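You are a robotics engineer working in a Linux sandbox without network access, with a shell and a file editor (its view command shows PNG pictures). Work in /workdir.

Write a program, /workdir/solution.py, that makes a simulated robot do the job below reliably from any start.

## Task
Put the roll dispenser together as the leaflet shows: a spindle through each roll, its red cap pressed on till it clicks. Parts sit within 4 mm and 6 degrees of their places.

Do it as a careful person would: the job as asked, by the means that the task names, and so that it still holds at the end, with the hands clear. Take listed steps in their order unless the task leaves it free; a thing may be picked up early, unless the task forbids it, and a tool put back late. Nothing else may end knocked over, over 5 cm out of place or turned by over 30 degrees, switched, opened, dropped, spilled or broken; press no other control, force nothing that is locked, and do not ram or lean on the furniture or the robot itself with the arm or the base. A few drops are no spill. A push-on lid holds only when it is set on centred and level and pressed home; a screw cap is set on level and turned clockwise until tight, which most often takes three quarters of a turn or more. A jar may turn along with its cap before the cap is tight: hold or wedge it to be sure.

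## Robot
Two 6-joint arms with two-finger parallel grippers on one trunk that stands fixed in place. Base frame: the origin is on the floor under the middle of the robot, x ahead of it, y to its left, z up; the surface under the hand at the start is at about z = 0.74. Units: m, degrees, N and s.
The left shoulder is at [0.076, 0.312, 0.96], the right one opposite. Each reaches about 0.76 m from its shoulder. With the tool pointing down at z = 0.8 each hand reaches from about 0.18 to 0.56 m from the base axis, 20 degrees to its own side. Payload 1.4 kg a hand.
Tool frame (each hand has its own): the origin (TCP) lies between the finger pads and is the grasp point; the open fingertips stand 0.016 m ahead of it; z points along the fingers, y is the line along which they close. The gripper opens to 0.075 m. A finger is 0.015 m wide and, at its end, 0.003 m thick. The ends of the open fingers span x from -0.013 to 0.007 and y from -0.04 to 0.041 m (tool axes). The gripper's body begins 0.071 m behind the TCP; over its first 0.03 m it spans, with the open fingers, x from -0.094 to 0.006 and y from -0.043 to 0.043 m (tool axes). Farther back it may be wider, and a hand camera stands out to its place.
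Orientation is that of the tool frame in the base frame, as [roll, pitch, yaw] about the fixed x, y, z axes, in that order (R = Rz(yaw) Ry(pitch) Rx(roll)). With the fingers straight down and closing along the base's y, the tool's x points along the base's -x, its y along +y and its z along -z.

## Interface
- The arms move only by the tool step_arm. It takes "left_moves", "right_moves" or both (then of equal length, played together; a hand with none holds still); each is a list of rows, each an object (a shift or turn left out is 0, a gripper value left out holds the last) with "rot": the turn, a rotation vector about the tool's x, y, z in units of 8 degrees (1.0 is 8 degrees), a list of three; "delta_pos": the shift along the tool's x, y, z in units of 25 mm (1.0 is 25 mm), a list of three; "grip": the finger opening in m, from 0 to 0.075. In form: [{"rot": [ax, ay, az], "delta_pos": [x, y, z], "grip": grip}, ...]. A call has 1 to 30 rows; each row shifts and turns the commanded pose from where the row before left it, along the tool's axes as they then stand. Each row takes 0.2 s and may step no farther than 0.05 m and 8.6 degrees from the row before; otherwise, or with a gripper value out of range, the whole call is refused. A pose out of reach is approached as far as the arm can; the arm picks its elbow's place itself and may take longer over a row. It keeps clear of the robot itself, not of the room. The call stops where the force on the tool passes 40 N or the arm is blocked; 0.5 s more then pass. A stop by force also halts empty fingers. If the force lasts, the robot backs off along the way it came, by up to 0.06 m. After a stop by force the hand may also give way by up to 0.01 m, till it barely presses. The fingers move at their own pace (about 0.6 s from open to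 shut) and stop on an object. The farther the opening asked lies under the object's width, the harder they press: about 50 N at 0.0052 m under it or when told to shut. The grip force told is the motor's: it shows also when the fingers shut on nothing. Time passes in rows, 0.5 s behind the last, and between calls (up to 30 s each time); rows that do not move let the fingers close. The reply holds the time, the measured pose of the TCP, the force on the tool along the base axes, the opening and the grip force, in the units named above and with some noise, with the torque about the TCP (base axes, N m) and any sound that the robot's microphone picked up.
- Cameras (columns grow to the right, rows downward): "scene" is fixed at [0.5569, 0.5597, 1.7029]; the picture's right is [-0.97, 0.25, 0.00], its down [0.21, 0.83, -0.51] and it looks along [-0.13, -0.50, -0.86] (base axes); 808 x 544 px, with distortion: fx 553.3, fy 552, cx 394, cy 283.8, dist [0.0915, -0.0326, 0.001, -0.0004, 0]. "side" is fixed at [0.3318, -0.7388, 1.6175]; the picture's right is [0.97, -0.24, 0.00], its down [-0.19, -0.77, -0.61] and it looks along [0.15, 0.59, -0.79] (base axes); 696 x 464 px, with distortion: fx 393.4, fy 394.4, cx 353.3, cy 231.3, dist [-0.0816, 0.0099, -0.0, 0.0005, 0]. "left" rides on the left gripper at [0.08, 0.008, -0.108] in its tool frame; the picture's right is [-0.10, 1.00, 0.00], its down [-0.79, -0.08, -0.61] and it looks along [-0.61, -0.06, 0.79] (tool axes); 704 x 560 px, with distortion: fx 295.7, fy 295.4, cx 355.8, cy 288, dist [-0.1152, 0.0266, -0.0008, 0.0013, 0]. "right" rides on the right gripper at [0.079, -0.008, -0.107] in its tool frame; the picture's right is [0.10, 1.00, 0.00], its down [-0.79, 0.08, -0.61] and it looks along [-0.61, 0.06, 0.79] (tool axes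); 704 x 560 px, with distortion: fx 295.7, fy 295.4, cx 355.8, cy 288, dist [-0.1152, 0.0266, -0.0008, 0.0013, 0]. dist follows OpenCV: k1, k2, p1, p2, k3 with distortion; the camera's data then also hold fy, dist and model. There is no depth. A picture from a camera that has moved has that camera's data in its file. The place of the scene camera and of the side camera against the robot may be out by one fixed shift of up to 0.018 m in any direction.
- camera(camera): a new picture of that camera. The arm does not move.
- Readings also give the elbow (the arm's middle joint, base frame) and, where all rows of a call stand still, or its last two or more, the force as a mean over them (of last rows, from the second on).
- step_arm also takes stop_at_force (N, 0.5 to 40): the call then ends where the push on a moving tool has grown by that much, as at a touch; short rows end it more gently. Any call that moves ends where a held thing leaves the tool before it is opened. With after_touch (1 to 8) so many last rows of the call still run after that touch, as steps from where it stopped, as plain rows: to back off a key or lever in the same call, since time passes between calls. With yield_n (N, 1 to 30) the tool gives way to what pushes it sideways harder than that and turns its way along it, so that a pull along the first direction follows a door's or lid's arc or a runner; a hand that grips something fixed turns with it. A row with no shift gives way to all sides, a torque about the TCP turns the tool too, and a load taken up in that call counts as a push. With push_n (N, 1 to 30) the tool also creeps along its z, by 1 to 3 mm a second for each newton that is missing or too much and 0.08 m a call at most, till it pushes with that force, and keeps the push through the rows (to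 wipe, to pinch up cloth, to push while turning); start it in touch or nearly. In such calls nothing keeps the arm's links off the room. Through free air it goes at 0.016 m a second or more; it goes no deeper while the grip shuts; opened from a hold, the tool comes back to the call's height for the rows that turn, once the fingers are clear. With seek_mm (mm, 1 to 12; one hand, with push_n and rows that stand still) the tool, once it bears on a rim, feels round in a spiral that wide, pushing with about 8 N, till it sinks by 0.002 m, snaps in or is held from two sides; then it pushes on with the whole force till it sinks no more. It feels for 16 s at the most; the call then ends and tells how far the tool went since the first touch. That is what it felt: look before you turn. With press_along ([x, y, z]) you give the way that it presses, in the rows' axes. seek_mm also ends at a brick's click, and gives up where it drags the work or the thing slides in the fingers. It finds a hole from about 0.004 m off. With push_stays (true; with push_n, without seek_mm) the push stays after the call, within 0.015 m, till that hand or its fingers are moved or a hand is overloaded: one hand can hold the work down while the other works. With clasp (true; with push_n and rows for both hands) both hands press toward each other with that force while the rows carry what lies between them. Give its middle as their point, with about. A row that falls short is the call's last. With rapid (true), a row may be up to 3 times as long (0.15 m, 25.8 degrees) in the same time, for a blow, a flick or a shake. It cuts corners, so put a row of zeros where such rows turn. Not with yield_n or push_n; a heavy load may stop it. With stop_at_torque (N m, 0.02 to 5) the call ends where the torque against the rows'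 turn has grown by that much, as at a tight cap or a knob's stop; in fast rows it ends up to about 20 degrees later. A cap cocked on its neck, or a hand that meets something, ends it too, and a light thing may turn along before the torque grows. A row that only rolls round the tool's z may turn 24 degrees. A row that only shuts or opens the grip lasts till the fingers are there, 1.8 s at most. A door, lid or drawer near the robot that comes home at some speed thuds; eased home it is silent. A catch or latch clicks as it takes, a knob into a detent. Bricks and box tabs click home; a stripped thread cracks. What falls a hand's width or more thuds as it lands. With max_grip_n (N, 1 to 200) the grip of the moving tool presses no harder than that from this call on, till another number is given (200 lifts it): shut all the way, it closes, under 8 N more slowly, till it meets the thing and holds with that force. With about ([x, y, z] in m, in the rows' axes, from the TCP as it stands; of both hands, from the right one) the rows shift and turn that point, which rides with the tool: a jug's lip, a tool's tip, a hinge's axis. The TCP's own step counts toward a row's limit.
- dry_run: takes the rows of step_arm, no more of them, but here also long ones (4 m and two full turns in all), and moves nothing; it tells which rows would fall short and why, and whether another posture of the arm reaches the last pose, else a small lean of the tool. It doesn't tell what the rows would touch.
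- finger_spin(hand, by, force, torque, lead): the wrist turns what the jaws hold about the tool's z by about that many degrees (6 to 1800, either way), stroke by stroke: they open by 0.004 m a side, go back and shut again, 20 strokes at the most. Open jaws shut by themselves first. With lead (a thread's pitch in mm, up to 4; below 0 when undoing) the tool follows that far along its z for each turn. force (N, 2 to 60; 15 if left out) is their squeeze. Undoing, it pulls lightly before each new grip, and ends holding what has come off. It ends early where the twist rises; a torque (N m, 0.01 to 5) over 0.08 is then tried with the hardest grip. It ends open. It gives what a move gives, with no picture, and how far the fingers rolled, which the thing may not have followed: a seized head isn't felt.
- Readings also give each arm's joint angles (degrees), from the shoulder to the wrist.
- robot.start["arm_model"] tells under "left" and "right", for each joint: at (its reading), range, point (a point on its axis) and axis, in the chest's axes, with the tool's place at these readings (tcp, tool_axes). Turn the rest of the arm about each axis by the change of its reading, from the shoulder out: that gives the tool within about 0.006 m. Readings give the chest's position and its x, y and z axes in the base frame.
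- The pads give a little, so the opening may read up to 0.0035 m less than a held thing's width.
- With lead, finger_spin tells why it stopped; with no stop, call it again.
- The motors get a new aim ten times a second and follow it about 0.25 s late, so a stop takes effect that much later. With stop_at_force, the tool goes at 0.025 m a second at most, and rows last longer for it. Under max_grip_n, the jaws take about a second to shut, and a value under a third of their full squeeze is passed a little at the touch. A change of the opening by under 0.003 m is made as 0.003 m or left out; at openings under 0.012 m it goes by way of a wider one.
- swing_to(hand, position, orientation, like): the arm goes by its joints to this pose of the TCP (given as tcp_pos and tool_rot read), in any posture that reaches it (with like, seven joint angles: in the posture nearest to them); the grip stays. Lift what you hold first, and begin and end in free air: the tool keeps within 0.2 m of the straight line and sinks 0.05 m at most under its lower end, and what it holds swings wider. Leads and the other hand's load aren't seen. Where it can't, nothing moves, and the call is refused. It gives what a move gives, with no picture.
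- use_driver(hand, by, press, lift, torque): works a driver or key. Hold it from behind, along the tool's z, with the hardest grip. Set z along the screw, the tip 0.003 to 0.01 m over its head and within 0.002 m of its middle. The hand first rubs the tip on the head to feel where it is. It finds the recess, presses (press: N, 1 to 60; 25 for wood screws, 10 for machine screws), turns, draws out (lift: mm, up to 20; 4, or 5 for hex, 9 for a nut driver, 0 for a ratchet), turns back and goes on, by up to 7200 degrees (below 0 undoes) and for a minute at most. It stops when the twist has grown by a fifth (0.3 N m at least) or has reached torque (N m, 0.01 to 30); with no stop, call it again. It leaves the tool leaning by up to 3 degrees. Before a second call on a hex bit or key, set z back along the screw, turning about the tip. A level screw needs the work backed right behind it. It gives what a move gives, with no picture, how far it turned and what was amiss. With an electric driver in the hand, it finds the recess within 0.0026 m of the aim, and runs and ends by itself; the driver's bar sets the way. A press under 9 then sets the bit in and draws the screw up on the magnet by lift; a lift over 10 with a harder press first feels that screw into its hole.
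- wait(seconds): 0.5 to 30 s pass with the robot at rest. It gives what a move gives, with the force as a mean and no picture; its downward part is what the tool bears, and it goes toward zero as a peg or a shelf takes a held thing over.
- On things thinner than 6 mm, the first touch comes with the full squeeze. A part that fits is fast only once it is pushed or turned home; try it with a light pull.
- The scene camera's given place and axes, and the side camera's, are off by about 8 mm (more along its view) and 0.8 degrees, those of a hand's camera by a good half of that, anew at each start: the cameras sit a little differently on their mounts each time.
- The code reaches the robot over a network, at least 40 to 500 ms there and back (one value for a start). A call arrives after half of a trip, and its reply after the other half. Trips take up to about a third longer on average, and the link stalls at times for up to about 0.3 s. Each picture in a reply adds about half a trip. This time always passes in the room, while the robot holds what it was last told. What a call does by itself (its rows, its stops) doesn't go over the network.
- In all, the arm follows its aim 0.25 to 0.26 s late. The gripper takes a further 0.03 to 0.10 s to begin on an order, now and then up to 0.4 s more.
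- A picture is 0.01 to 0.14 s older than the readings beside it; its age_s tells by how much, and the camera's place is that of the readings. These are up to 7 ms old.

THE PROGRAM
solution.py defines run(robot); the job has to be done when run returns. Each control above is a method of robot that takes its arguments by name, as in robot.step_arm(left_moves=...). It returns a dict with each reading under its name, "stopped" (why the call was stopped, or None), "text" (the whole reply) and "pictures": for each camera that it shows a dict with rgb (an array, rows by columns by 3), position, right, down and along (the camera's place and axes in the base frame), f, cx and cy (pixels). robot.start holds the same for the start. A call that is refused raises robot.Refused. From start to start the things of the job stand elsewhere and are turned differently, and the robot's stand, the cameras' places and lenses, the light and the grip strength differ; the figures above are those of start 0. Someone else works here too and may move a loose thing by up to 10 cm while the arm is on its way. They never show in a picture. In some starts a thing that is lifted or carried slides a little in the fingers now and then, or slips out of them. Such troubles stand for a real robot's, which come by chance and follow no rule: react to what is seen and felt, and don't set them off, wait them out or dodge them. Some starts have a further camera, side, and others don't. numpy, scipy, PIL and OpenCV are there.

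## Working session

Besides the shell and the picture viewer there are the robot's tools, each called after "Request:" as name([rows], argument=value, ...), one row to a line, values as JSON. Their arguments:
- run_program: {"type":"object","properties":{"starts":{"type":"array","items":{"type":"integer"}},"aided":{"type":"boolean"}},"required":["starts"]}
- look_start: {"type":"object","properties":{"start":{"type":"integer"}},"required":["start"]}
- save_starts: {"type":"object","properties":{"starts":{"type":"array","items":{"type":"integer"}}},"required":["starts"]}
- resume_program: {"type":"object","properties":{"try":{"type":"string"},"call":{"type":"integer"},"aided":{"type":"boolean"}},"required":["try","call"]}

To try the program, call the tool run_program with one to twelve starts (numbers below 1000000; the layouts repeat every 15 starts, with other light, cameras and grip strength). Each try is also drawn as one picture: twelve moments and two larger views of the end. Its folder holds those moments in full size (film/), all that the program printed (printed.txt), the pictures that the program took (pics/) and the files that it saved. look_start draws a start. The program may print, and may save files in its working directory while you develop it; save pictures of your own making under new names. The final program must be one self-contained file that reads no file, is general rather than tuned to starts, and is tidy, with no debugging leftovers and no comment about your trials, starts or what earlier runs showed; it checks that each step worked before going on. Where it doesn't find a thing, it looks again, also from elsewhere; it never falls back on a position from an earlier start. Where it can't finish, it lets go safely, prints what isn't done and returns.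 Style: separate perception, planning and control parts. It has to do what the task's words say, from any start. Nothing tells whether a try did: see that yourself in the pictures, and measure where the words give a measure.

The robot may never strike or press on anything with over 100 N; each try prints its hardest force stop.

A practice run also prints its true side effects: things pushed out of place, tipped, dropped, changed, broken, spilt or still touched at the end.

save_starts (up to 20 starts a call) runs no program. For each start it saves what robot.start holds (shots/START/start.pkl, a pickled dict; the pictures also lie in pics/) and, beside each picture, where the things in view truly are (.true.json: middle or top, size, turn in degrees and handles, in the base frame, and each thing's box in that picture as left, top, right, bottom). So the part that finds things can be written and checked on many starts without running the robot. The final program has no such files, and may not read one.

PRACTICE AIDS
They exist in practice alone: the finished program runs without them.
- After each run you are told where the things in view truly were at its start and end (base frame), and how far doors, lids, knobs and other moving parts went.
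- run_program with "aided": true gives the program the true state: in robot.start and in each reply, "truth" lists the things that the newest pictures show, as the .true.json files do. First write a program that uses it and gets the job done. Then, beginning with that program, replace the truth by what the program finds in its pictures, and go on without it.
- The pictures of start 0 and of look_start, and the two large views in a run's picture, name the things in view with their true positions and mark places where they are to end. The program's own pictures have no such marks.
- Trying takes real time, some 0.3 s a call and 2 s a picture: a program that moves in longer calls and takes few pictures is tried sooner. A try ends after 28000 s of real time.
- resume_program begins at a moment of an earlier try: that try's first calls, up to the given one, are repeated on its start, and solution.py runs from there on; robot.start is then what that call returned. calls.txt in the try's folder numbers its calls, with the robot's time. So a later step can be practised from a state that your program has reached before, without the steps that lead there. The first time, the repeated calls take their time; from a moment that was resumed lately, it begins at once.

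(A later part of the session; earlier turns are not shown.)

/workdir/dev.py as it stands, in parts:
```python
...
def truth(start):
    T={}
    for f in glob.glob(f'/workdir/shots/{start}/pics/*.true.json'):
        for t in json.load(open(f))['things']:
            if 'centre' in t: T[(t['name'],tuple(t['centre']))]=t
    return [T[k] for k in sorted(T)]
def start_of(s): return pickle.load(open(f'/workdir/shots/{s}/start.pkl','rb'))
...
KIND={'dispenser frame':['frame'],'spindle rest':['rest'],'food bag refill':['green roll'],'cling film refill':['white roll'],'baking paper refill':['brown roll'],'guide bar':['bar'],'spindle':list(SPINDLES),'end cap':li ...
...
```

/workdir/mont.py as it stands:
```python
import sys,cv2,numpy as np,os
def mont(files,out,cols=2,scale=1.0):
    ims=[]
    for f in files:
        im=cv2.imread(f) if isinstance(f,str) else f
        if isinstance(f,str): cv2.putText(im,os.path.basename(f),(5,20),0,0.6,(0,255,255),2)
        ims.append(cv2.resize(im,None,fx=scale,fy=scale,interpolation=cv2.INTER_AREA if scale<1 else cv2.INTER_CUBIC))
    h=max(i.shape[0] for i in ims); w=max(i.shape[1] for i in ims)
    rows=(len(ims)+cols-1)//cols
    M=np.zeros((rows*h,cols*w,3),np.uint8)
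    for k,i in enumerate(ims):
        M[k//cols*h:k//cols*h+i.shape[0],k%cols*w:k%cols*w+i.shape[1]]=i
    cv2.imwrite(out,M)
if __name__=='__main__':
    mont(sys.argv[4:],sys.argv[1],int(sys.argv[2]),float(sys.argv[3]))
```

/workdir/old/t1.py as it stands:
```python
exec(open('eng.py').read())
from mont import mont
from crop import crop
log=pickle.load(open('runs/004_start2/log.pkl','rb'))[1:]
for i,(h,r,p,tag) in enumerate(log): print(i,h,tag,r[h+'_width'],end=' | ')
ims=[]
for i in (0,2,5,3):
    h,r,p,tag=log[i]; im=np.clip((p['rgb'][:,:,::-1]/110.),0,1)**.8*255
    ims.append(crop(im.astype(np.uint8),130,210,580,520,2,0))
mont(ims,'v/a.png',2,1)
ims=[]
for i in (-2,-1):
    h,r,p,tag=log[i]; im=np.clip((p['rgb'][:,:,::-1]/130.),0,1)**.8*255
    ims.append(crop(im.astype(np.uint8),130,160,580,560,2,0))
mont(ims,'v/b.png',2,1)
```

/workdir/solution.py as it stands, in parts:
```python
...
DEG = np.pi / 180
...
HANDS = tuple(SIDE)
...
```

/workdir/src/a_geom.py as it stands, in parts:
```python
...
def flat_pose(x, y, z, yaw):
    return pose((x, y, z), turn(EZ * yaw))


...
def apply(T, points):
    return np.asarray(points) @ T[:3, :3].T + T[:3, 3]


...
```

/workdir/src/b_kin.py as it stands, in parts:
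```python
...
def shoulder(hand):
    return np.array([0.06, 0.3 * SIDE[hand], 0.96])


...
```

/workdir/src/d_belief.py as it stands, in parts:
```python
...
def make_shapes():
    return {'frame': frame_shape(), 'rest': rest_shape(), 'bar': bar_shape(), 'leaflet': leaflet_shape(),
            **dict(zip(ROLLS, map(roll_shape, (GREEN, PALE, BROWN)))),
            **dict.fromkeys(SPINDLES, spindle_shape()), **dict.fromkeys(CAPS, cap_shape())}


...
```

```bash
cd /workdir; cat src/e_view.py src/f_eyes.py; cat dev.py t1.py
```

```text
# ======================================================================================
# Perception: fitting a shape to a picture
# ======================================================================================
Sighting = namedtuple('Sighting', 'pose weights rest count matched coloured evidence share')


class View:
    """One picture: its lens, maps of how well each pixel suits each colour, and where the robot hides it."""

    def __init__(self, picture, table_tone=None):
        self.focus = np.array([picture['f'], picture.get('fy', picture['f'])])
        self.centre = np.array([picture['cx'], picture['cy']])
        self.distortion = np.r_[picture.get('dist', []), np.zeros(5)][:5]
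        rgb = cv2.GaussianBlur(picture['rgb'].astype(np.float32), (0, 0), 0.7)
        self.size = np.array(rgb.shape[1::-1])
        self.contrast = rgb - 0.6 * rgb.mean(2, keepdims=True)
        red, green, blue = np.log(cv2.GaussianBlur(rgb, (0, 0), 0.7) + 4).transpose(2, 0, 1)
        tones = np.dstack([red - blue, red + blue - 2 * green, (red + green + blue) / 3])
        self.table_tone = self.find_table(tones, table_tone)
        warm, pink, light = (tones - self.table_tone.astype(np.float32)).transpose(2, 0, 1)
        plain = ramp(warm, 0.05, 0.16) * ramp(warm, 0.75, 0.5) * ramp(np.abs(pink), 0.45, 0.25)
        self.colours = np.array([
            plain * ramp(light, -0.3, 0.1),
            plain * ramp(light, -0.9, -0.5),
            ramp(light, -0.35, -0.7) * ramp(np.abs(pink), 0.5, 0.3) * ramp(warm, 0.9, 0.6) * ramp(warm, 0, 0.1),
            ramp(pink, 0.25, 0.55) * ramp(warm, 0.4, 0.7),
            ramp(pink, -0.5, -0.9) * ramp(warm + pink, 0.1, -0.3),
            ramp(warm, 0.5, 0.75) * ramp(pink, 0.35, 0.15) * ramp(warm + pink, 0.2, 0.45)])
        self.open = np.pad(np.ones(self.size[::-1] - 8, np.uint8), 4)

    @staticmethod
    def find_table(tones, guess):
        """The table is the bluest large surface."""
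        tones = tones[::4, ::4].reshape(-1, 3)
        tones = tones[tones[:, 2] > 3.7]
        tone = np.median(tones[tones[:, 0] <= np.percentile(tones[:, 0], 12)], 0) if guess is None else guess
        for _ in range(3):
            near = norm(tones[:, :2] - tone[:2], axis=1) < 0.07
            if near.mean() > 0.04:
                tone = np.median(tones[near], 0)
        return tone

    def project(self, points):
        """Pixels of points in the camera's frame; far outside the picture for what the lens can't see."""
        flat = points[..., :2] / np.maximum(points[..., 2:], 1e-3)
        x, y = flat[..., :1], flat[..., 1:]
        k1, k2, p1, p2, k3 = self.distortion
        r2 = np.minimum(x * x + y * y, 3.0)
        bent = flat * (1 + r2 * (k1 + r2 * (k2 + r2 * k3)) + 2 * (p1 * y + p2 * x)) + r2 * (p2, p1)
        return bent * self.focus + self.centre

    def cover(self, points, margin=3):
        """Marks the convex hull of the points as hidden."""
        points = points[points[:, 2] > 0.02]
        if len(points) > 2:
            hull = cv2.convexHull(np.clip(self.project(points), -3000, 3000).astype(np.int32))
            cv2.fillConvexPoly(self.open, hull, 0)
            cv2.polylines(self.open, [hull], True, 0, 2 * margin + 1)

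    def index(self, pixels):
        pixels = np.clip(pixels + 0.5, 0, self.size - 1).astype(np.int32)
        return pixels[..., 1], pixels[..., 0]

    def shows(self, pixels):
        return self.open[self.index(pixels)] > 0

    def suits(self, pixels, colour):
        return self.colours[(colour, *self.index(pixels))]

    def sample(self, pixels):
        pixels = pixels.astype(np.float32)
        return cv2.remap(self.contrast, pixels, None, cv2.INTER_LINEAR, borderMode=cv2.BORDER_REPLICATE)


class Fitter:
    """Finds the pose, in the camera's frame, that lays a shape's edges on those of a picture."""

    def __init__(self, view, shape, others=()):
        self.view, self.shape, self.others = view, shape, others
        self.random, self.whole = np.random.default_rng(0), 1

    def visible(self, T):
        """The edges that neither point at the camera nor lie behind other things."""
        eye = inverse(T)[:3, 3]
        edges = self.shape.outline(eye)
        keep = norm(np.cross(edges.tangent, unit(edges.point - eye)), axis=1) > 0.3
        self.whole = keep.sum()
        for shape, other in self.others:
            back = inverse(other)
            keep[keep] = ~shape.hides(apply(back @ T, edges.point[keep]), back[:3, 3], 0.0)
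        return subset(edges, keep & (apply(T, edges.point)[:, 2] > 0.03))

    def laid(self, edges, T):
        """Pixels, outward normals, the pixels' change with a twist, and pixels to a metre."""
        points = apply(T, edges.point)
        pixels = self.view.project(points)
        lens = (self.view.project(points[:, None] + 1e-5 * np.eye(3)) - pixels[:, None]).transpose(0, 2, 1) / 1e-5
        along = unit(np.einsum('nij,nj->ni', lens, edges.tangent @ T[:3, :3].T))
        normals = along[:, ::-1] * (-1, 1)
        facing = np.einsum('ni,nij,nj->n', normals, lens, edges.outward @ T[:3, :3].T)
        J = np.concatenate([lens, np.cross((points - T[:3, 3])[:, None], lens)], 2)
        return pixels, normals * np.where(facing < 0, -1, 1)[:, None], J, self.view.focus[0] / points[:, 2]

    def scatter(self, T, cov):
        """Tries many poses drawn from the prior, in ever narrower rounds, by the colours along the outline."""
        view, edges = self.view, self.visible(T)
        edges = subset(edges, (np.abs(view.project(apply(T, edges.point)) - view.centre) < view.size * 0.6).all(1))
        rim = edges.outward.any(1)
        edges = subset(edges, np.argsort(self.random.random(len(rim)) * np.where(rim, 1, 3))[:180])
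        if len(edges.point) < 8:
            return T
        rim = edges.outward.any(1)
        values, vectors = np.linalg.eigh(cov)
        root = vectors * np.sqrt(np.maximum(values, 0))
        centre, width = np.zeros(6), 1.3
        for _ in range(6):
            pixels, normals, J, scale = self.laid(edges, nudged(T, root @ centre))
            blur = width * np.percentile(norm(np.einsum('ni,nik->nk', normals, J @ root), axis=1), 80)
            if blur < 0.9:
                break
            draws = self.random.normal(size=(1500 if blur > 6 else 500, 6)) * width
            tried = pixels + (draws @ (J @ root).reshape(-1, 6).T).reshape(len(draws), -1, 2)
            step = normals * np.clip(np.minimum(blur / 2, 4 * MM * scale), 2, 8)[:, None]
            gain = rim * (view.suits(tried - step, edges.colour) - view.suits(tried + step, edges.colour))
            if blur < 8:
                jump = np.abs(view.sample(tried + 1.2 * normals) - view.sample(tried - 1.2 * normals)).sum(2)
                gain = gain + 0.6 * jump / (jump + 15)
            score = (gain * view.shows(tried)).mean(1) - 0.002 * ((centre + draws) ** 2).sum(1)
            best = np.argsort(-score)[:8]
            best = best[norm((tried[best] - tried[best[0]]).mean(1), axis=1) < blur / 2]
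            centre, width = centre + draws[best].mean(0), width * 0.42
        return nudged(T, root @ centre)

    def find_edges(self, edges, pixels, normals, reach):
        """How far along each normal the likeliest edge lies, and how clear it is."""
        offsets = np.arange(-reach - 1, reach + 1.01, 0.5)
        line = pixels[:, None] + normals[:, None] * offsets[:, None]
        aside = (normals[:, ::-1] * (1, -1))[:, None]
        profile = sum(self.view.sample(line + k * aside) for k in (-1, 0, 1)) / 3
        slope = norm(profile[:, 2:] - profile[:, :-2], axis=2)
        middle, line, offsets = slope[:, 1:-1], line[:, 2:-2], offsets[2:-2]
        colour, step = edges.colour[:, None], 2 * normals[:, None]
        sides = self.view.suits(line - step, colour) - self.view.suits(line + step, colour)
        score = middle / (middle + 4) * (1 + 0.7 * sides * edges.outward.any(1)[:, None])
        score *= np.exp(-(offsets / reach) ** 2) * ((middle >= slope[:, 2:]) & (middle > slope[:, :-2]) & (middle > 1.8))
        rows, best = np.arange(len(pixels)), score.argmax(1)
        a, b, c = (slope[rows, best + k] for k in range(3))
        return offsets[best] + 0.25 * (a - c) / np.minimum(a - 2 * b + c, -1e-6), (score.max(1) > 0) * np.minimum(b / 6, 1)

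    def fit(self, expected, cov, floor=spread(0.25, 0.1)):
        """The sighting nearest to the expected pose, or None where too little of the shape is in view."""
        cov = cov + spread(0.3, 0.15)
        T, stiffness = self.scatter(expected, cov), np.linalg.inv(cov)
        for turn_number, reach in enumerate((4, 3, 2, 2)):
            if turn_number % 2 == 0:
                edges = self.visible(T)
                edges = subset(edges, self.view.shows(self.view.project(apply(T, edges.point))))
                if len(edges.point) < 10:
                    return None
            pixels, normals, J, scale = self.laid(edges, T)
            J = np.einsum('ni,nik->nk', normals, J)
            offsets, clear = self.find_edges(edges, pixels, normals, reach)
            noise = 0.5 * np.sqrt(max(1.0, clear.sum() / 50))
            step, strayed = np.zeros(6), twist_between(expected, T)
            for _ in range(5):
                weight = clear / (1 + ((offsets - J @ step) / (0.35 * reach)) ** 2) ** 2 / noise ** 2
                step = np.linalg.solve(J.T * weight @ J + stiffness, J.T * weight @ offsets - stiffness @ strayed)
            T = nudged(T, step)
        misses, rim = offsets - J @ step, edges.outward.any(1)
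        swell = rim * np.hypot(0.3, 0.25 * MM * scale)
        packed = np.linalg.qr(np.c_[J, swell, misses] * np.sqrt(weight)[:, None], mode='r')[:6]
        A, bias, rest = packed[:, :6], packed[:, 6], packed[:, 7]
        whiten = np.linalg.inv(np.linalg.cholesky(np.eye(6) + np.outer(bias, bias) + A @ floor @ A.T))
        hits = (clear > 0) & (np.abs(misses) < 1.1)
        inside = self.view.suits(pixels - 2.5 * normals, edges.colour)[rim]
        return Sighting(T, whiten @ A, whiten @ rest, len(hits), hits.mean(), inside.mean() if rim.any() else 0.0,
                        (clear * hits).sum() - 0.6 * (~hits).sum(), len(hits) / self.whole)


# ======================================================================================
# Perception: finding and following the things
# ======================================================================================
def stances(name):
    """The ways a thing can lie on the table, as its pose over the origin, the usual one first."""
    if name in SPINDLES:
        return [pose((0, 0, TABLE + 0.021)), pose((0, 0, TABLE + 0.010), turn(EY * -1.8 * DEG))]
    height = 0.022 if name in ROLLS else 0.0137 if name in CAPS else 0.011 if name == 'bar' else 0.0
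    return [pose((0, 0, TABLE + height))]


def lying(shift, yaw):
    """Covariance of a thing on the table whose place (mm) and turn (degrees) are uncertain."""
    return spread((shift, shift, 0.4), (0.15, 0.15, yaw))


class Sweep:
    """Searches the whole table, as one picture shows it, for a shape's colours."""
    STEP = 0.004
    XS, YS = np.arange(0.0, 1.05, STEP), np.arange(-1.1, 1.1, STEP)
    GRID = np.stack(np.meshgrid(XS, YS, [0.0], indexing='ij'), -1).reshape(-1, 3)
    SPOTS = np.flatnonzero((GRID[:, 0] > 0.14) & (GRID[:, 0] < 0.86) & (np.abs(GRID[:, 1]) < 0.95))

    def __init__(self, view, camera):
        self.view, self.to_camera, self.pixels = view, inverse(camera), {}

    def layer(self, height, colour):
        """A plan of the colour at this height: 0.5 where it shows, -0.5 where not, 0 where hidden."""
        height = round(height / 0.006) * 0.006
        if height not in self.pixels:
            self.pixels[height] = self.view.index(self.view.project(apply(self.to_camera, self.GRID + EZ * height)))
        return ((self.view.colours[colour] - 0.5) * self.view.open)[self.pixels[height]]

    def offsets(self, points, yaw):
        cells = np.round(points @ turn(EZ * yaw).T / self.STEP).astype(int)
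        return cells[:, 0] * len(self.YS) + cells[:, 1]

    @staticmethod
    def mean(layer, spots, offsets):
        return layer.take(spots + offsets[:, None], mode='clip').mean(0)

    def candidates(self, shape, stance, period, count=6):
        patches = [(apply(stance, points), colour) for points, colour in shape.patches]
        layers = [self.layer(points[:, 2].mean(), colour) for points, colour in patches]
        corners = apply(stance, np.vstack(shape.corners))
        low, high, main = corners.min(0) - 0.007, corners.max(0) + 0.007, patches[0][1]
        shares = lattice(*[np.linspace(0, 1, 7)] * 2, [0])
        ring = low + shares[(shares[:, :2] % 1 == 0).any(1)] * (high - low)
        around = np.minimum(self.layer(TABLE, main), self.layer(min(high[2] - 0.007, TABLE + 0.05), main))
        size = (high - low)[:2]
        stride = 2 if size.min() > 0.05 else 1
        spots = self.SPOTS[(self.SPOTS % len(self.YS) % stride == 0) & (self.SPOTS // len(self.YS) % stride == 0)]
        found = []
        for yaw in np.arange(0, period, np.clip(0.6 * size.min() / size.max(), 4 * DEG, 10 * DEG)):
            offsets = [self.offsets(points, yaw) for points, _ in patches]
            left = spots
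            for pair in offsets[0][[[1, -2], [2, -1]]]:
                left = left[self.mean(layers[0], left, pair) > 0.1]
            inside = np.mean([self.mean(layer, left, o) for layer, o in zip(layers, offsets)], 0)
            score = inside - self.mean(around, left, self.offsets(ring, yaw))
            found += [(score[k], left[k], yaw) for k in np.argsort(-score)[:30] if score[k] > 0.5]
        chosen = []
        for score, spot, yaw in sorted(found, reverse=True):
            if len(chosen) < count and all(norm(self.GRID[spot] - p) > max(0.025, 0.4 * size.min()) for p, _ in chosen):
                chosen.append((self.GRID[spot], yaw))
        return [flat_pose(*p, yaw) @ stance for p, yaw in chosen]


class Eyes:
    """Brings each new picture into the belief."""

    def __init__(self, belief):
        self.belief = belief
        self.given_mount, self.table_tone, self.calibrated = {}, {}, set()

    def see(self, name, picture, tool=None):
        """Follows the known things, searches for the others, and returns those that it saw."""
        belief, camera = self.belief, f'camera {name}'
        axes = np.c_[picture['right'], picture['down'], picture['along']]
        given = pose(picture['position'], Rotation.from_matrix(axes).as_matrix())
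        if name not in HANDS:
            if not belief.knows(camera):
                belief.put(camera, None, given, spread(10, 0.8))
        elif name in self.given_mount:
            belief.set_reading(name, given @ inverse(self.given_mount[name]))
        else:
            self.given_mount[name] = inverse(tool) @ given
            belief.put(camera, name, self.given_mount[name], spread(4.5, 0.4))
        view = View(picture, self.table_tone.get(name))
        self.table_tone[name] = view.table_tone
        if name in HANDS and name not in self.calibrated and not belief.children(name):
            self.calibrate(name, view)
        self.cover_robot(view, camera)
        seen = set()
        for may_have_moved in (False, True):
            for thing in belief.known():
                if thing not in seen and belief.knows(thing) and self.follow(thing, view, camera, may_have_moved):
                    seen.add(thing)
        sweep = Sweep(view, belief.pose(camera))
        for thing in THINGS:
            if thing not in belief.parent and self.search(thing, sweep, camera):
                seen.add(thing)
        return seen

    def calibrate(self, hand, view):
        belief, camera = self.belief, f'camera {hand}'
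        sighting = Fitter(view, FingerEdges(belief.opening[hand])).fit(*belief.expected(hand, camera), spread(0.3, 0.3))
        if sighting and sighting.matched > 0.7:
            belief.learn(hand, camera, sighting)
            self.calibrated.add(hand)

    def cover_robot(self, view, camera):
        belief = self.belief
        to_camera = inverse(belief.pose(camera))
        for hand in HANDS:
            own = camera == f'camera {hand}'
            for corners in belief.gripper(hand).corners[:-1 if own else None]:
                points = np.vstack([corners, (corners[:, None] + corners).reshape(-1, 3) / 2])
                view.cover(apply(to_camera @ belief.pose(hand), points))
            if not own:
                centres, radii = belief.balls(hand)
                balls = apply(to_camera, centres[:, None] + radii[:, None, None] * unit(lattice(*[(-1, 0, 1)] * 3)))
                for pair in zip(balls, balls[1:]):
                    view.cover(np.vstack(pair))

    def fitter(self, thing, view, camera):
        belief = self.belief
        to_camera = inverse(belief.pose(camera))
        others = [(belief.shapes[name], to_camera @ belief.pose(name)) for name in belief.known() if name != thing]
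        return Fitter(view, belief.shapes[thing], others)

    def follow(self, thing, view, camera, may_have_moved):
        belief = self.belief
        expected, cov = belief.expected(thing, camera)
        shape = belief.shapes[thing]
        probes = view.project(apply(expected, np.vstack([points for points, _ in shape.patches])))
        if not view.shows(probes).any() and belief.parent[thing] not in HANDS:
            return False
        play = np.zeros((6, 6))
        if may_have_moved:
            play = lying(8, 5) if belief.parent[thing] is None else spread(2.5, 1.5)
            axes = twist_turn((inverse(belief.pose(camera)) @ belief.pose(belief.parent[thing]))[:3, :3])
            cov = cov + axes @ play @ axes.T
        fitter = self.fitter(thing, view, camera)
        sighting = fitter.fit(expected, cov, self.floor(thing))
        self.note(thing, camera, may_have_moved, sighting)
        if not self.believable(sighting, strict=may_have_moved or np.sqrt(np.trace(cov[:3, :3])) > 0.01):
            if may_have_moved and self.is_gone(thing, fitter, *belief.expected(thing, camera)):
                belief.forget(thing)
            return False
        belief.loosen(thing, play)
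        if belief.surprise(thing, camera, sighting) > 22:
            belief.loosen(thing, -play)
            return False
        belief.learn(thing, camera, sighting)
        return True

    def note(self, *args):
        pass

    @staticmethod
    def believable(sighting, strict):
        if sighting is None or sighting.coloured < 0.55:
            return False
        if strict:
            return sighting.matched > 0.64 and sighting.count >= 30 and sighting.share > 0.4
        return sighting.matched > 0.5 and sighting.count >= 20

    @staticmethod
    def floor(thing):
        """The least error of a sighting; the leaflet's sheet is only roughly known."""
        return spread(6, 1.5) if thing == 'leaflet' else spread(0.25, 0.1)

    def is_gone(self, thing, fitter, expected, cov):
        """Whether its place lies in plain view and doesn't show its colour."""
        view = fitter.view
        if np.sqrt(np.trace(cov[:3, :3])) > 0.02 or self.belief.parent[thing] is not None:
            return False
        points, colour = fitter.shape.patches[0]
        points = apply(expected, points)
        plain = view.shows(view.project(points))
        for shape, other in fitter.others:
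            plain &= ~shape.hides(apply(inverse(other), points), inverse(other)[:3, 3], 3 * MM)
        return plain.mean() > 0.4 and view.suits(view.project(points[plain]), colour).mean() < 0.6

    def search(self, thing, sweep, camera):
        belief, view, shape = self.belief, sweep.view, self.belief.shapes[thing]
        fitter, found = self.fitter(thing, view, camera), []
        period = 2 * np.pi if thing in (*SPINDLES, 'leaflet') else np.pi
        quarters = 4 if thing in ('frame', *CAPS) else 1
        for place in (T for stance in stances(thing) for T in sweep.candidates(shape, stance, period)):
            for quarter in range(0 if self.is_taken(thing, place) else quarters):
                T = nudged(place, np.r_[0, 0, 0, EZ * quarter * np.pi / 2])
                belief.put(thing, None, T, lying(8, 20 if thing in CAPS else 5))
                sighting = fitter.fit(*self.around(thing, camera), self.floor(thing))
                self.note(thing, camera, 'search', sighting)
                if self.believable(sighting, True) and not self.is_taken(thing, belief.pose(camera) @ sighting.pose):
                    found.append((sighting, T))
            if found:
                break
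        belief.forget(thing)
        if found:
            sighting, T = max(found, key=lambda entry: entry[0].evidence)
            seen = belief.pose(camera) @ sighting.pose
            belief.put(thing, None, nudged(T, twist_between(T, seen) * (1, 1, 0, 0, 0, 1)), lying(60, 30))
            belief.learn(thing, camera, sighting)
        return bool(found)

    def around(self, thing, camera):
        """The pose to fit a candidate from: its place in the picture is known, its tilt and distance less so."""
        belief = self.belief
        expected, cov = belief.expected(thing, camera)
        ray = unit(expected[:3, 3])
        across = np.c_[np.eye(3) - np.outer(ray, ray), np.zeros((3, 3))]
        cov = cov - cov @ across.T @ np.linalg.solve(across @ cov @ across.T + np.eye(3) * 0.008 ** 2, across @ cov)
        return expected, cov

    def is_taken(self, thing, T):
        belief, shape = self.belief, self.belief.shapes[thing]
        points = apply(T, shape.patches[0][0])
        return any((belief.shapes[name].distance(apply(inverse(belief.pose(name)), points)) < 0.006).mean() > 0.4
                   for name in belief.known() if name not in ('rest', thing))


import pickle,json,glob,time,sys,os
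for f in sorted(glob.glob('/workdir/src/[a-w]_*.py')): exec(compile(open(f).read(),f,'exec'))
from mont import mont
np.set_printoptions(precision=2,suppress=True,linewidth=190)
def truth(start):
    T={}
    for f in glob.glob(f'/workdir/shots/{start}/pics/*.true.json'):
        for t in json.load(open(f))['things']:
            if 'centre' in t: T[(t['name'],tuple(t['centre']))]=t
    return [T[k] for k in sorted(T)]
def start_of(s): return pickle.load(open(f'/workdir/shots/{s}/start.pkl','rb'))
TW=np.array([MM]*3+[DEG]*3)
KIND={'dispenser frame':['frame'],'spindle rest':['rest'],'food bag refill':['green roll'],'cling film refill':['white roll'],'baking paper refill':['brown roll'],'guide bar':['bar'],'spindle':list(SPINDLES),'end cap':list(CAPS)}
def read_pose(r,h): return pose(r[h+'_tcp_pos'],Rotation.from_euler('xyz',r[h+'_tool_rot'],degrees=True).as_matrix())
def compare(B,TR):
    out=[]
    for n in THINGS:
        if not B.knows(n): out.append(n+':-'); continue
        T=B.pose(n); c=[t for t in TR if n in KIND.get(t['name'],[])]
        if not c: out.append('%s:(%.3f %.3f %.0f)'%(n,T[0,3],T[1,3],heading(T)/DEG)); continue
        t=min(c,key=lambda t:norm(t['centre'][:2]-T[:2,3])); yaw=t['yaw']-(90 if n in SPINDLES+CAPS else 0)
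        out.append('%s:%d/%d'%(n.replace('spindle ','s').replace(' roll','').replace('ap ',''),norm(t['centre'][:2]-T[:2,3])/MM,wrap(heading(T)/DEG-yaw,180 if n in ROLLS+('bar','rest') else 360)))
    return ' '.join(out)
def drawn(B,E,name,p,z=1,things=None,gain=1):
    v=View(p,E.table_tone.get(name)); cam='camera '+name; E.cover_robot(v,cam); im=np.clip(p['rgb'][:,:,::-1]*float(gain),0,255).astype(np.uint8); e=cv2.morphologyEx(v.open,cv2.MORPH_GRADIENT,np.ones((2,2),np.uint8))>0; im[e]=(0,200,200)
    im=cv2.resize(im,None,fx=z,fy=z,interpolation=cv2.INTER_CUBIC)
    for n in things or B.known():
        F=E.fitter(n,v,cam); T=B.relative(n,cam)[0]; ed=F.visible(T); u=v.project(apply(T,ed.point))
        for a,b in zip(u[v.shows(u)],ed.outward.any(1)[v.shows(u)]): cv2.circle(im,tuple(((a+.5)*z*16-8).astype(int).tolist()),10,(255,0,255) if b else (0,0,255),-1,shift=4)
    return im
def fresh(st,verbose=False):
    B=Belief(); E=Eyes(B)
    if verbose: E.note=lambda t,c,m,s: print('   ',t,c,m,None if s is None else '%d m%.2f c%.2f e%.0f sh%.2f'%s[3:8], '' if s is None or not B.knows(t) else 'surp %.1f'%B.surprise(t,c,s))
    for h in HANDS: B.set_reading(h,read_pose(st,h)); B.opening[h]=st[h+'_width']
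    return B,E
exec(open('dev.py').read())
ims=[]
for s in map(int,sys.argv[2:]):
    st=start_of(s); B,E=fresh(st,sys.argv[1]=='v'); tt=[]
    for c in ('scene','side','right','left'):
        t=time.time(); seen=E.see(c,st['pictures'][c],read_pose(st,c) if c in HANDS else None); tt.append('%.1fs/%d'%(time.time()-t,len(seen)))
        if c in('scene','left'): print(s,compare(B,truth(s)),*(tt if c=='left' else []))
    ims.append(drawn(B,E,'scene',st['pictures']['scene']))
mont(ims,'v/a.png',3,.75)
```

```bash
cd /workdir; cat old/x_cal.py; cat mont.py crop.py; python3 -c "
exec(open('dev.py').read())
for s in (2,):
    for t in truth(s): print({k:v for k,v in t.items() if k!='box'})
st=start_of(2); print(st['text'][:3000]); print(st.keys())
"; ls runs/004_start2; cat runs/004_start2/printed.txt | tail -20
```

```text
import pickle, time
def read_pose(r, h):
    return pose(r[h+'_tcp_pos'], Rotation.from_euler('xyz', r[h+'_tool_rot'], degrees=True).as_matrix())
def rows_of(T0, path, grip=None):
    out = []
    for T in path:
        D = inverse(T0) @ T
        row = {'rot': list(turn_vector(D[:3,:3])/DEG/8), 'delta_pos': list(D[:3,3]/0.025)}
        if grip is not None: row['grip'] = grip
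        out.append(row); T0 = T
    return out
def run(robot):
    st = {'r': robot.start}; log = [('start', robot.start)]
    def go(h, T, grip=None, pic=True, tag=''):
        T0 = read_pose(st['r'], h)
        q0 = solve_joints(h, T0)[0]; q1, m = solve_joints(h, T)
        assert m > 2*DEG, (T, m)
        n = 1
        while True:
            path = [forward(h, q0+(q1-q0)*k/n) for k in range(1, n+1)]
            rows = rows_of(T0, path, grip)
            if max(max(np.linalg.norm(r['rot']), np.linalg.norm(r['delta_pos'])/1.8) for r in rows) < 1: break
            n += 1
        for i in range(0, len(rows), 30):
            r = st['r'] = robot.step_arm(**{h+'_moves': rows[i:i+30]})
        e = twist_between(T, read_pose(r, h))/([MM]*3+[DEG]*3)
        print(tag, h, n, r['time'], e.round(1), r[h+'_wrist_force'], r[h+'_width'], r['stopped'], [k for k in r if 'reach' in k])
        if pic:
            r = st['r'] = robot.wait(seconds=0.5)
            print('    after wait', (twist_between(T, read_pose(r, h))/([MM]*3+[DEG]*3)).round(1))
            log.append((h, r, robot.camera(camera=h)['pictures'][h], tag))
    rng = np.random.default_rng(1)
    centre = np.array([0.553, -0.029, 0.76])
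    park = {h: pose((0.25, 0.45*SIDE[h], 0.98), TOOL_DOWN) for h in HANDS}
    for h in HANDS[::-1]:
        poses = []
        while len(poses) < 14:
            p = np.array([rng.uniform(0.3, 0.58), rng.uniform(-0.22, 0.15)*-SIDE[h]-0.03, rng.uniform(0.86, 0.95)])
            R = tool_turn(rng.uniform(-180, 180)*DEG, rng.uniform(0, 45)*DEG, 0)
            R = R @ turn(EZ*rng.uniform(-180, 180)*DEG)
            T = pose(p, R)
            if solve_joints(h, T)[1] < 6*DEG: continue
            cam = apply(T, (0.08, 0, -0.108)); d = R.T @ (centre-cam)
            u, v = d[1]/(d @ [-.61, 0, .79]), (d @ [-.79, 0, -.61])/(d @ [-.61, 0, .79])
            if d @ [-.61, 0, .79] > 0 and abs(u) < .6 and -.7 < v < -.1 and cam[2] > 0.88 and apply(T, (-.1, 0, -.07))[0] < 0.63: poses.append(T)
        poses.sort(key=lambda T: solve_joints(h, T)[0][5])
        grips = [0.075, 0.06, 0.045, 0.03, 0.015, 0.0, 0.075]
        for k, T in enumerate(poses):
            go(h, T, grips[k % 7], tag='rand')
        T = pose((0.42, 0.08*SIDE[h], 0.88), tool_turn(0, 10*DEG))
        go(h, T, 0.075, tag='ref')
        for tw in ([.02, 0, 0, 0, 0, 0], [0, .02, 0, 0, 0, 0], [0, 0, 0, 0, 0, .15]):
            for s in (1, -1):
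                go(h, nudged(T, s*np.array(tw)), pic=False)
                go(h, T, tag='back')
        if h == 'right':
            for k in range(6):
                go(h, nudged(read_pose(st['r'], h), np.array([0, 0.001, 0, 0, 0, 0])), pic=False, tag='small y')
            for k in range(6):
                go(h, nudged(read_pose(st['r'], h), np.array([0, 0, -0.001, 0, 0, 0])), pic=False, tag='small z')
            go(h, pose((0.3, -0.2, 0.95), TOOL_DOWN), pic=False)
    go('left', pose((0.3, 0.25, 0.93), TOOL_DOWN), pic=False)
    go('left', pose((0.33, 0.14, 0.90), tool_turn(-90*DEG, 40*DEG)), tag='see')
    go('right', pose((0.33, -0.08, 0.85), TOOL_DOWN), pic=False)
    log.append(('left', st['r'], robot.camera(camera='left')['pictures']['left'], 'see'))
    go('right', pose((0.33, -0.08, 0.85), tool_turn(90*DEG)), pic=False)
    log.append(('left', st['r'], robot.camera(camera='left')['pictures']['left'], 'see'))
    pickle.dump(log, open('log.pkl', 'wb'))
import sys,cv2,numpy as np,os
def mont(files,out,cols=2,scale=1.0):
    ims=[]
    for f in files:
        im=cv2.imread(f) if isinstance(f,str) else f
        if isinstance(f,str): cv2.putText(im,os.path.basename(f),(5,20),0,0.6,(0,255,255),2)
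        ims.append(cv2.resize(im,None,fx=scale,fy=scale,interpolation=cv2.INTER_AREA if scale<1 else cv2.INTER_CUBIC))
    h=max(i.shape[0] for i in ims); w=max(i.shape[1] for i in ims)
    rows=(len(ims)+cols-1)//cols
    M=np.zeros((rows*h,cols*w,3),np.uint8)
    for k,i in enumerate(ims):
        M[k//cols*h:k//cols*h+i.shape[0],k%cols*w:k%cols*w+i.shape[1]]=i
    cv2.imwrite(out,M)
if __name__=='__main__':
    mont(sys.argv[4:],sys.argv[1],int(sys.argv[2]),float(sys.argv[3]))
import sys,cv2,numpy as np
def crop(f,x0,y0,x1,y1,s,gain=True,grid=20):
    im=cv2.imread(f) if isinstance(f,str) else f
    c=im[y0:y1,x0:x1].astype(np.float32)
    if gain:
        lo,hi=np.percentile(c,[3,99.8]); c=np.clip((c-lo)/(hi-lo),0,1)**gain*255
    c=cv2.resize(c,None,fx=s,fy=s,interpolation=cv2.INTER_CUBIC).clip(0,255).astype(np.uint8)
    for x in range((x0//grid+1)*grid,x1,grid):
        X=int((x-x0+.5)*s); cv2.line(c,(X,0),(X,8),(0,0,255),1); cv2.putText(c,str(x),(X-12,20),0,0.4,(0,0,255),1)
        for y in range((y0//grid+1)*grid,y1,grid):
            cv2.circle(c,(X,int((y-y0+.5)*s)),1,(0,0,255),-1)
    for y in range((y0//grid+1)*grid,y1,grid):
        Y=int((y-y0+.5)*s); cv2.putText(c,str(y),(0,Y+4),0,0.4,(0,0,255),1)
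    return c
if __name__=='__main__':
    a=sys.argv
    cv2.imwrite(a[2],crop(a[1],*map(int,a[3:7]),float(a[7]),float(a[8]) if len(a)>8 else 1))
{'name': 'baking paper refill', 'centre': [0.525, 0.208, 0.762], 'size': [0.2, 0.044, 0.044], 'yaw': -81.0, 'tilt': 0, 'foot_top_z': [0.74, 0.784]}
{'name': 'cling film refill', 'centre': [0.623, 0.236, 0.762], 'size': [0.2, 0.044, 0.044], 'yaw': -83.0, 'tilt': 0, 'foot_top_z': [0.74, 0.784]}
{'name': 'dispenser frame', 'centre': [0.553, -0.029, 0.769], 'size': [0.226, 0.208, 0.058], 'yaw': -92.0, 'tilt': 0, 'foot_top_z': [0.74, 0.798]}
{'name': 'end cap', 'centre': [0.352, 0.467, 0.754], 'size': [0.028, 0.028, 0.024], 'yaw': 13.0, 'tilt': 90, 'foot_top_z': [0.738, 0.77]}
{'name': 'end cap', 'centre': [0.426, 0.34, 0.754], 'size': [0.028, 0.028, 0.024], 'yaw': -4.0, 'tilt': 90, 'foot_top_z': [0.738, 0.77]}
{'name': 'end cap', 'centre': [0.479, 0.381, 0.754], 'size': [0.028, 0.028, 0.024], 'yaw': -37.0, 'tilt': 90, 'foot_top_z': [0.738, 0.77]}
{'name': 'food bag refill', 'centre': [0.371, 0.251, 0.762], 'size': [0.2, 0.044, 0.044], 'yaw': -165.0, 'tilt': 0, 'foot_top_z': [0.74, 0.784]}
{'name': 'guide bar', 'centre': [0.625, -0.56, 0.751], 'size': [0.22, 0.02, 0.022], 'yaw': -145.0, 'tilt': 0, 'foot_top_z': [0.74, 0.762]}
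{'name': 'spindle', 'centre': [0.435, -0.303, 0.761], 'size': [0.028, 0.028, 0.266], 'yaw': -9.0, 'tilt': 90, 'foot_top_z': [0.746, 0.776]}
{'name': 'spindle', 'centre': [0.494, -0.312, 0.761], 'size': [0.028, 0.028, 0.266], 'yaw': -9.0, 'tilt': 90, 'foot_top_z': [0.746, 0.776]}
{'name': 'spindle', 'centre': [0.554, -0.322, 0.761], 'size': [0.028, 0.028, 0.266], 'yaw': -9.0, 'tilt': 90, 'foot_top_z': [0.746, 0.776]}
{'name': 'spindle rest', 'centre': [0.496, -0.301, 0.752], 'size': [0.2, 0.16, 0.024], 'yaw': -99.0, 'tilt': 0, 'foot_top_z': [0.74, 0.764]}
time: 0.0
left_tcp_pos: [0.2513, 0.475, 1.0135]
left_tool_rot: [179.5, 0.0, -179.8]
left_wrist_force: [-0.5, 0.3, 0.5]
left_ft_torque: [-0.01, -0.02, 0.02]
left_width: 0.0751
left_finger_force: 0.1
left_joint angles: [-36.4, 4.8, 0.0, 92.0, 83.0, 90.4, -36.2]
left_elbow: [0.094, 0.3248, 1.2231]
right_tcp_pos: [0.3094, -0.1292, 0.9631]
right_tool_rot: [179.9, 0.4, -179.7]
right_wrist_force: [-0.9, 0.0, -1.1]
right_ft_torque: [0.0, 0.0, 0.01]
right_width: 0.0751
right_finger_force: 0.1
right_joint angles: [30.3, 14.5, 0.0, 91.9, 73.2, 90.1, 30.0]
right_elbow: [0.1341, -0.2569, 1.216]
chest position: [-0.0001, -0.0001, 0.96]
chest axes: [[1.0, 0.0, 0.0], [0.0, 1.0, 0.0], [0.0, 0.0, 1.0]]
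dict_keys(['stopped', 'text', 'time', 'left_tcp_pos', 'left_tool_rot', 'left_wrist_force', 'left_ft_torque', 'left_width', 'left_finger_force', 'left_joint angles', 'left_elbow', 'right_tcp_pos', 'right_tool_rot', 'right_wrist_force', 'right_ft_torque', 'right_width', 'right_finger_force', 'right_joint angles', 'right_elbow', 'chest position', 'chest axes', 'pictures', 'arm_model'])
calls.txt
film
film.png
log.pkl
pics
printed.txt
solution.py
 left 1 123.8 [-0.3 -1.2  0.5 -0.1  0.1 -0.1] [3.5, -1.4, 0.1] 0.0751 None []
back left 1 124.6 [ 0.9  0.   1.1 -0.4 -0.6  0.4] [-2.8, 1.6, -0.2] 0.0751 None []
    after wait [ 1.   0.   1.2 -0.4 -0.6  0.4]
 left 1 126.6 [-0.9  0.  -1.1  0.6  0.4  0.1] [2.5, -1.2, 0.2] 0.0751 None []
back left 1 127.4 [ 1.1  0.7  1.5 -0.2 -0.5 -0.5] [-2.2, 2.0, -0.4] 0.0751 None []
    after wait [ 1.1  0.5  1.5 -0.2 -0.5 -0.5]
 left 1 129.4 [ 0.1 -0.1 -0.7 -0.3  0.  -0.3] [-2.4, 1.5, -0.7] 0.0751 None []
back left 1 130.2 [-1.3 -0.8 -1.9  0.4  0.6  0.5] [3.3, -1.9, 0.9] 0.0751 None []
    after wait [-1.8 -0.4 -2.4  0.4  0.7  0.5]
 left 2 132.4 [ 0.7 -0.6  1.  -0.1 -0.2 -0.3] [-1.6, 0.5, -0.4] 0.0751 None []
back left 2 133.4 [ 0.8  0.4  1.7  0.3 -0.2  0.6] [-3.4, 2.2, -0.1] 0.0751 None []
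    after wait [ 1.2  0.9  2.   0.3 -0.3  0.6]
 left 2 135.8 [-0.4  0.5 -0.4 -0.2  0.1  0.2] [0.7, -0.3, 1.2] 0.0751 None []
back left 2 136.8 [ 0.8 -1.6  0.3 -0.2 -0.3 -0.7] [0.1, -0.2, -0.1] 0.0751 None []
    after wait [ 0.7 -1.6  0.3 -0.2 -0.3 -0.8]
 left 6 139.9 [-2.  -1.1 -0.1  0.3  0.3  0.5] [2.6, -0.8, -0.2] 0.0751 None []
see left 13 143.1 [-1.1  1.8  0.1  0.2  0.3  0.4] [3.2, 0.5, 0.5] 0.0751 None []
    after wait [-1.2  1.8 -0.1  0.2  0.3  0.4]
 right 4 145.7 [-3.2  0.2  1.9  0.2  0.2  0.3] [-2.5, -1.4, 0.1] 0.0751 None []
 right 12 148.8 [ 1.8  1.2 -0.9 -0.2  0.3 -0.4] [-0.3, 0.3, 0.1] 0.0751 None []
```

View /workdir/start0/pics/000_scene.png

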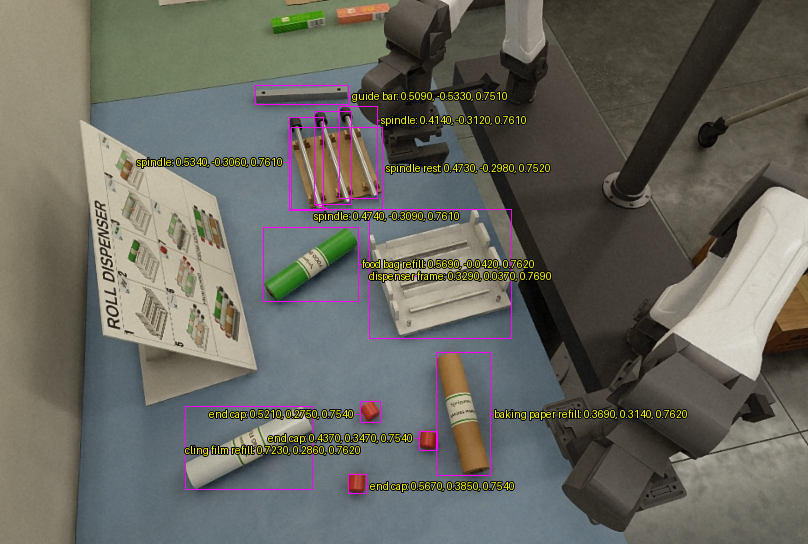

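```bash
cd /workdir; cat > top.py <<'EOF'
exec(open('dev.py').read())
LEAF={}
def true_poses(TR):
    P={}; used={}
    for t in TR:
        names=KIND.get(t['name'])
        if not names: continue
        n=names[used.get(t['name'],0)]; used[t['name']]=used.get(t['name'],0)+1
        c=np.array(t['centre']); yaw=t['yaw']-(90 if n in SPINDLES+CAPS else 0)
        if n in('frame','rest'): c[2]=t['foot_top_z'][0]
        P[n]=flat_pose(*c,yaw*DEG)
    return P
SH=make_shapes()
COL={'frame':(230,230,230),'rest':(60,120,170),'green roll':(0,170,0),'white roll':(255,255,255),'brown roll':(40,90,160),'bar':(130,130,130),'leaflet':(200,220,220)}
def topview(P,title='',S=420,extra=()):
    im=np.full((int(.85*S),int(1.5*S),3),(120,90,60),np.uint8)
    px=lambda p:np.c_[(0.75-p[:,1])*S,(0.88-p[:,0])*S].astype(np.int32)
    for h in HANDS:
        c=px(shoulder(h)[None])[0].tolist()
        for r in (.48,.6): cv2.circle(im,c,int(r*S),(160,130,100),1)
    items=[(n,SH[n],T) for n,T in sorted(P.items(),key=lambda kv:(kv[0] not in('frame','rest'),kv[0] not in SPINDLES))]+list(extra)
    for n,sh,T in items:
        for k,c in enumerate(sh.corners):
            col=COL.get(n,(0,0,220) if n in CAPS else (170,170,170) if k==0 else (20,20,20))
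            h=cv2.convexHull(px(apply(T,c))); cv2.fillConvexPoly(im,h,col); cv2.polylines(im,[h],True,(60,60,60),1)
        if n=='frame': cv2.arrowedLine(im,*px(apply(T,[(0,-.09,0),(.1,-.09,0)])).tolist(),(0,0,255),2)
        if n in CAPS: cv2.line(im,*px(apply(T,[(0,0,0),(.03,0,0)])).tolist(),(0,255,255),1)
    cv2.putText(im,title,(5,20),0,.7,(0,255,255),2)
    return im
if __name__=='__main__':
    mont([topview(true_poses(truth(s)),str(s)) for s in range(15)],'v/a.png',3,1.0)
EOF
python3 top.py; ls v | head -50
```

```text
a.png
b.png
c.png
m0.png
m1.png
m2.png
m3.png
```

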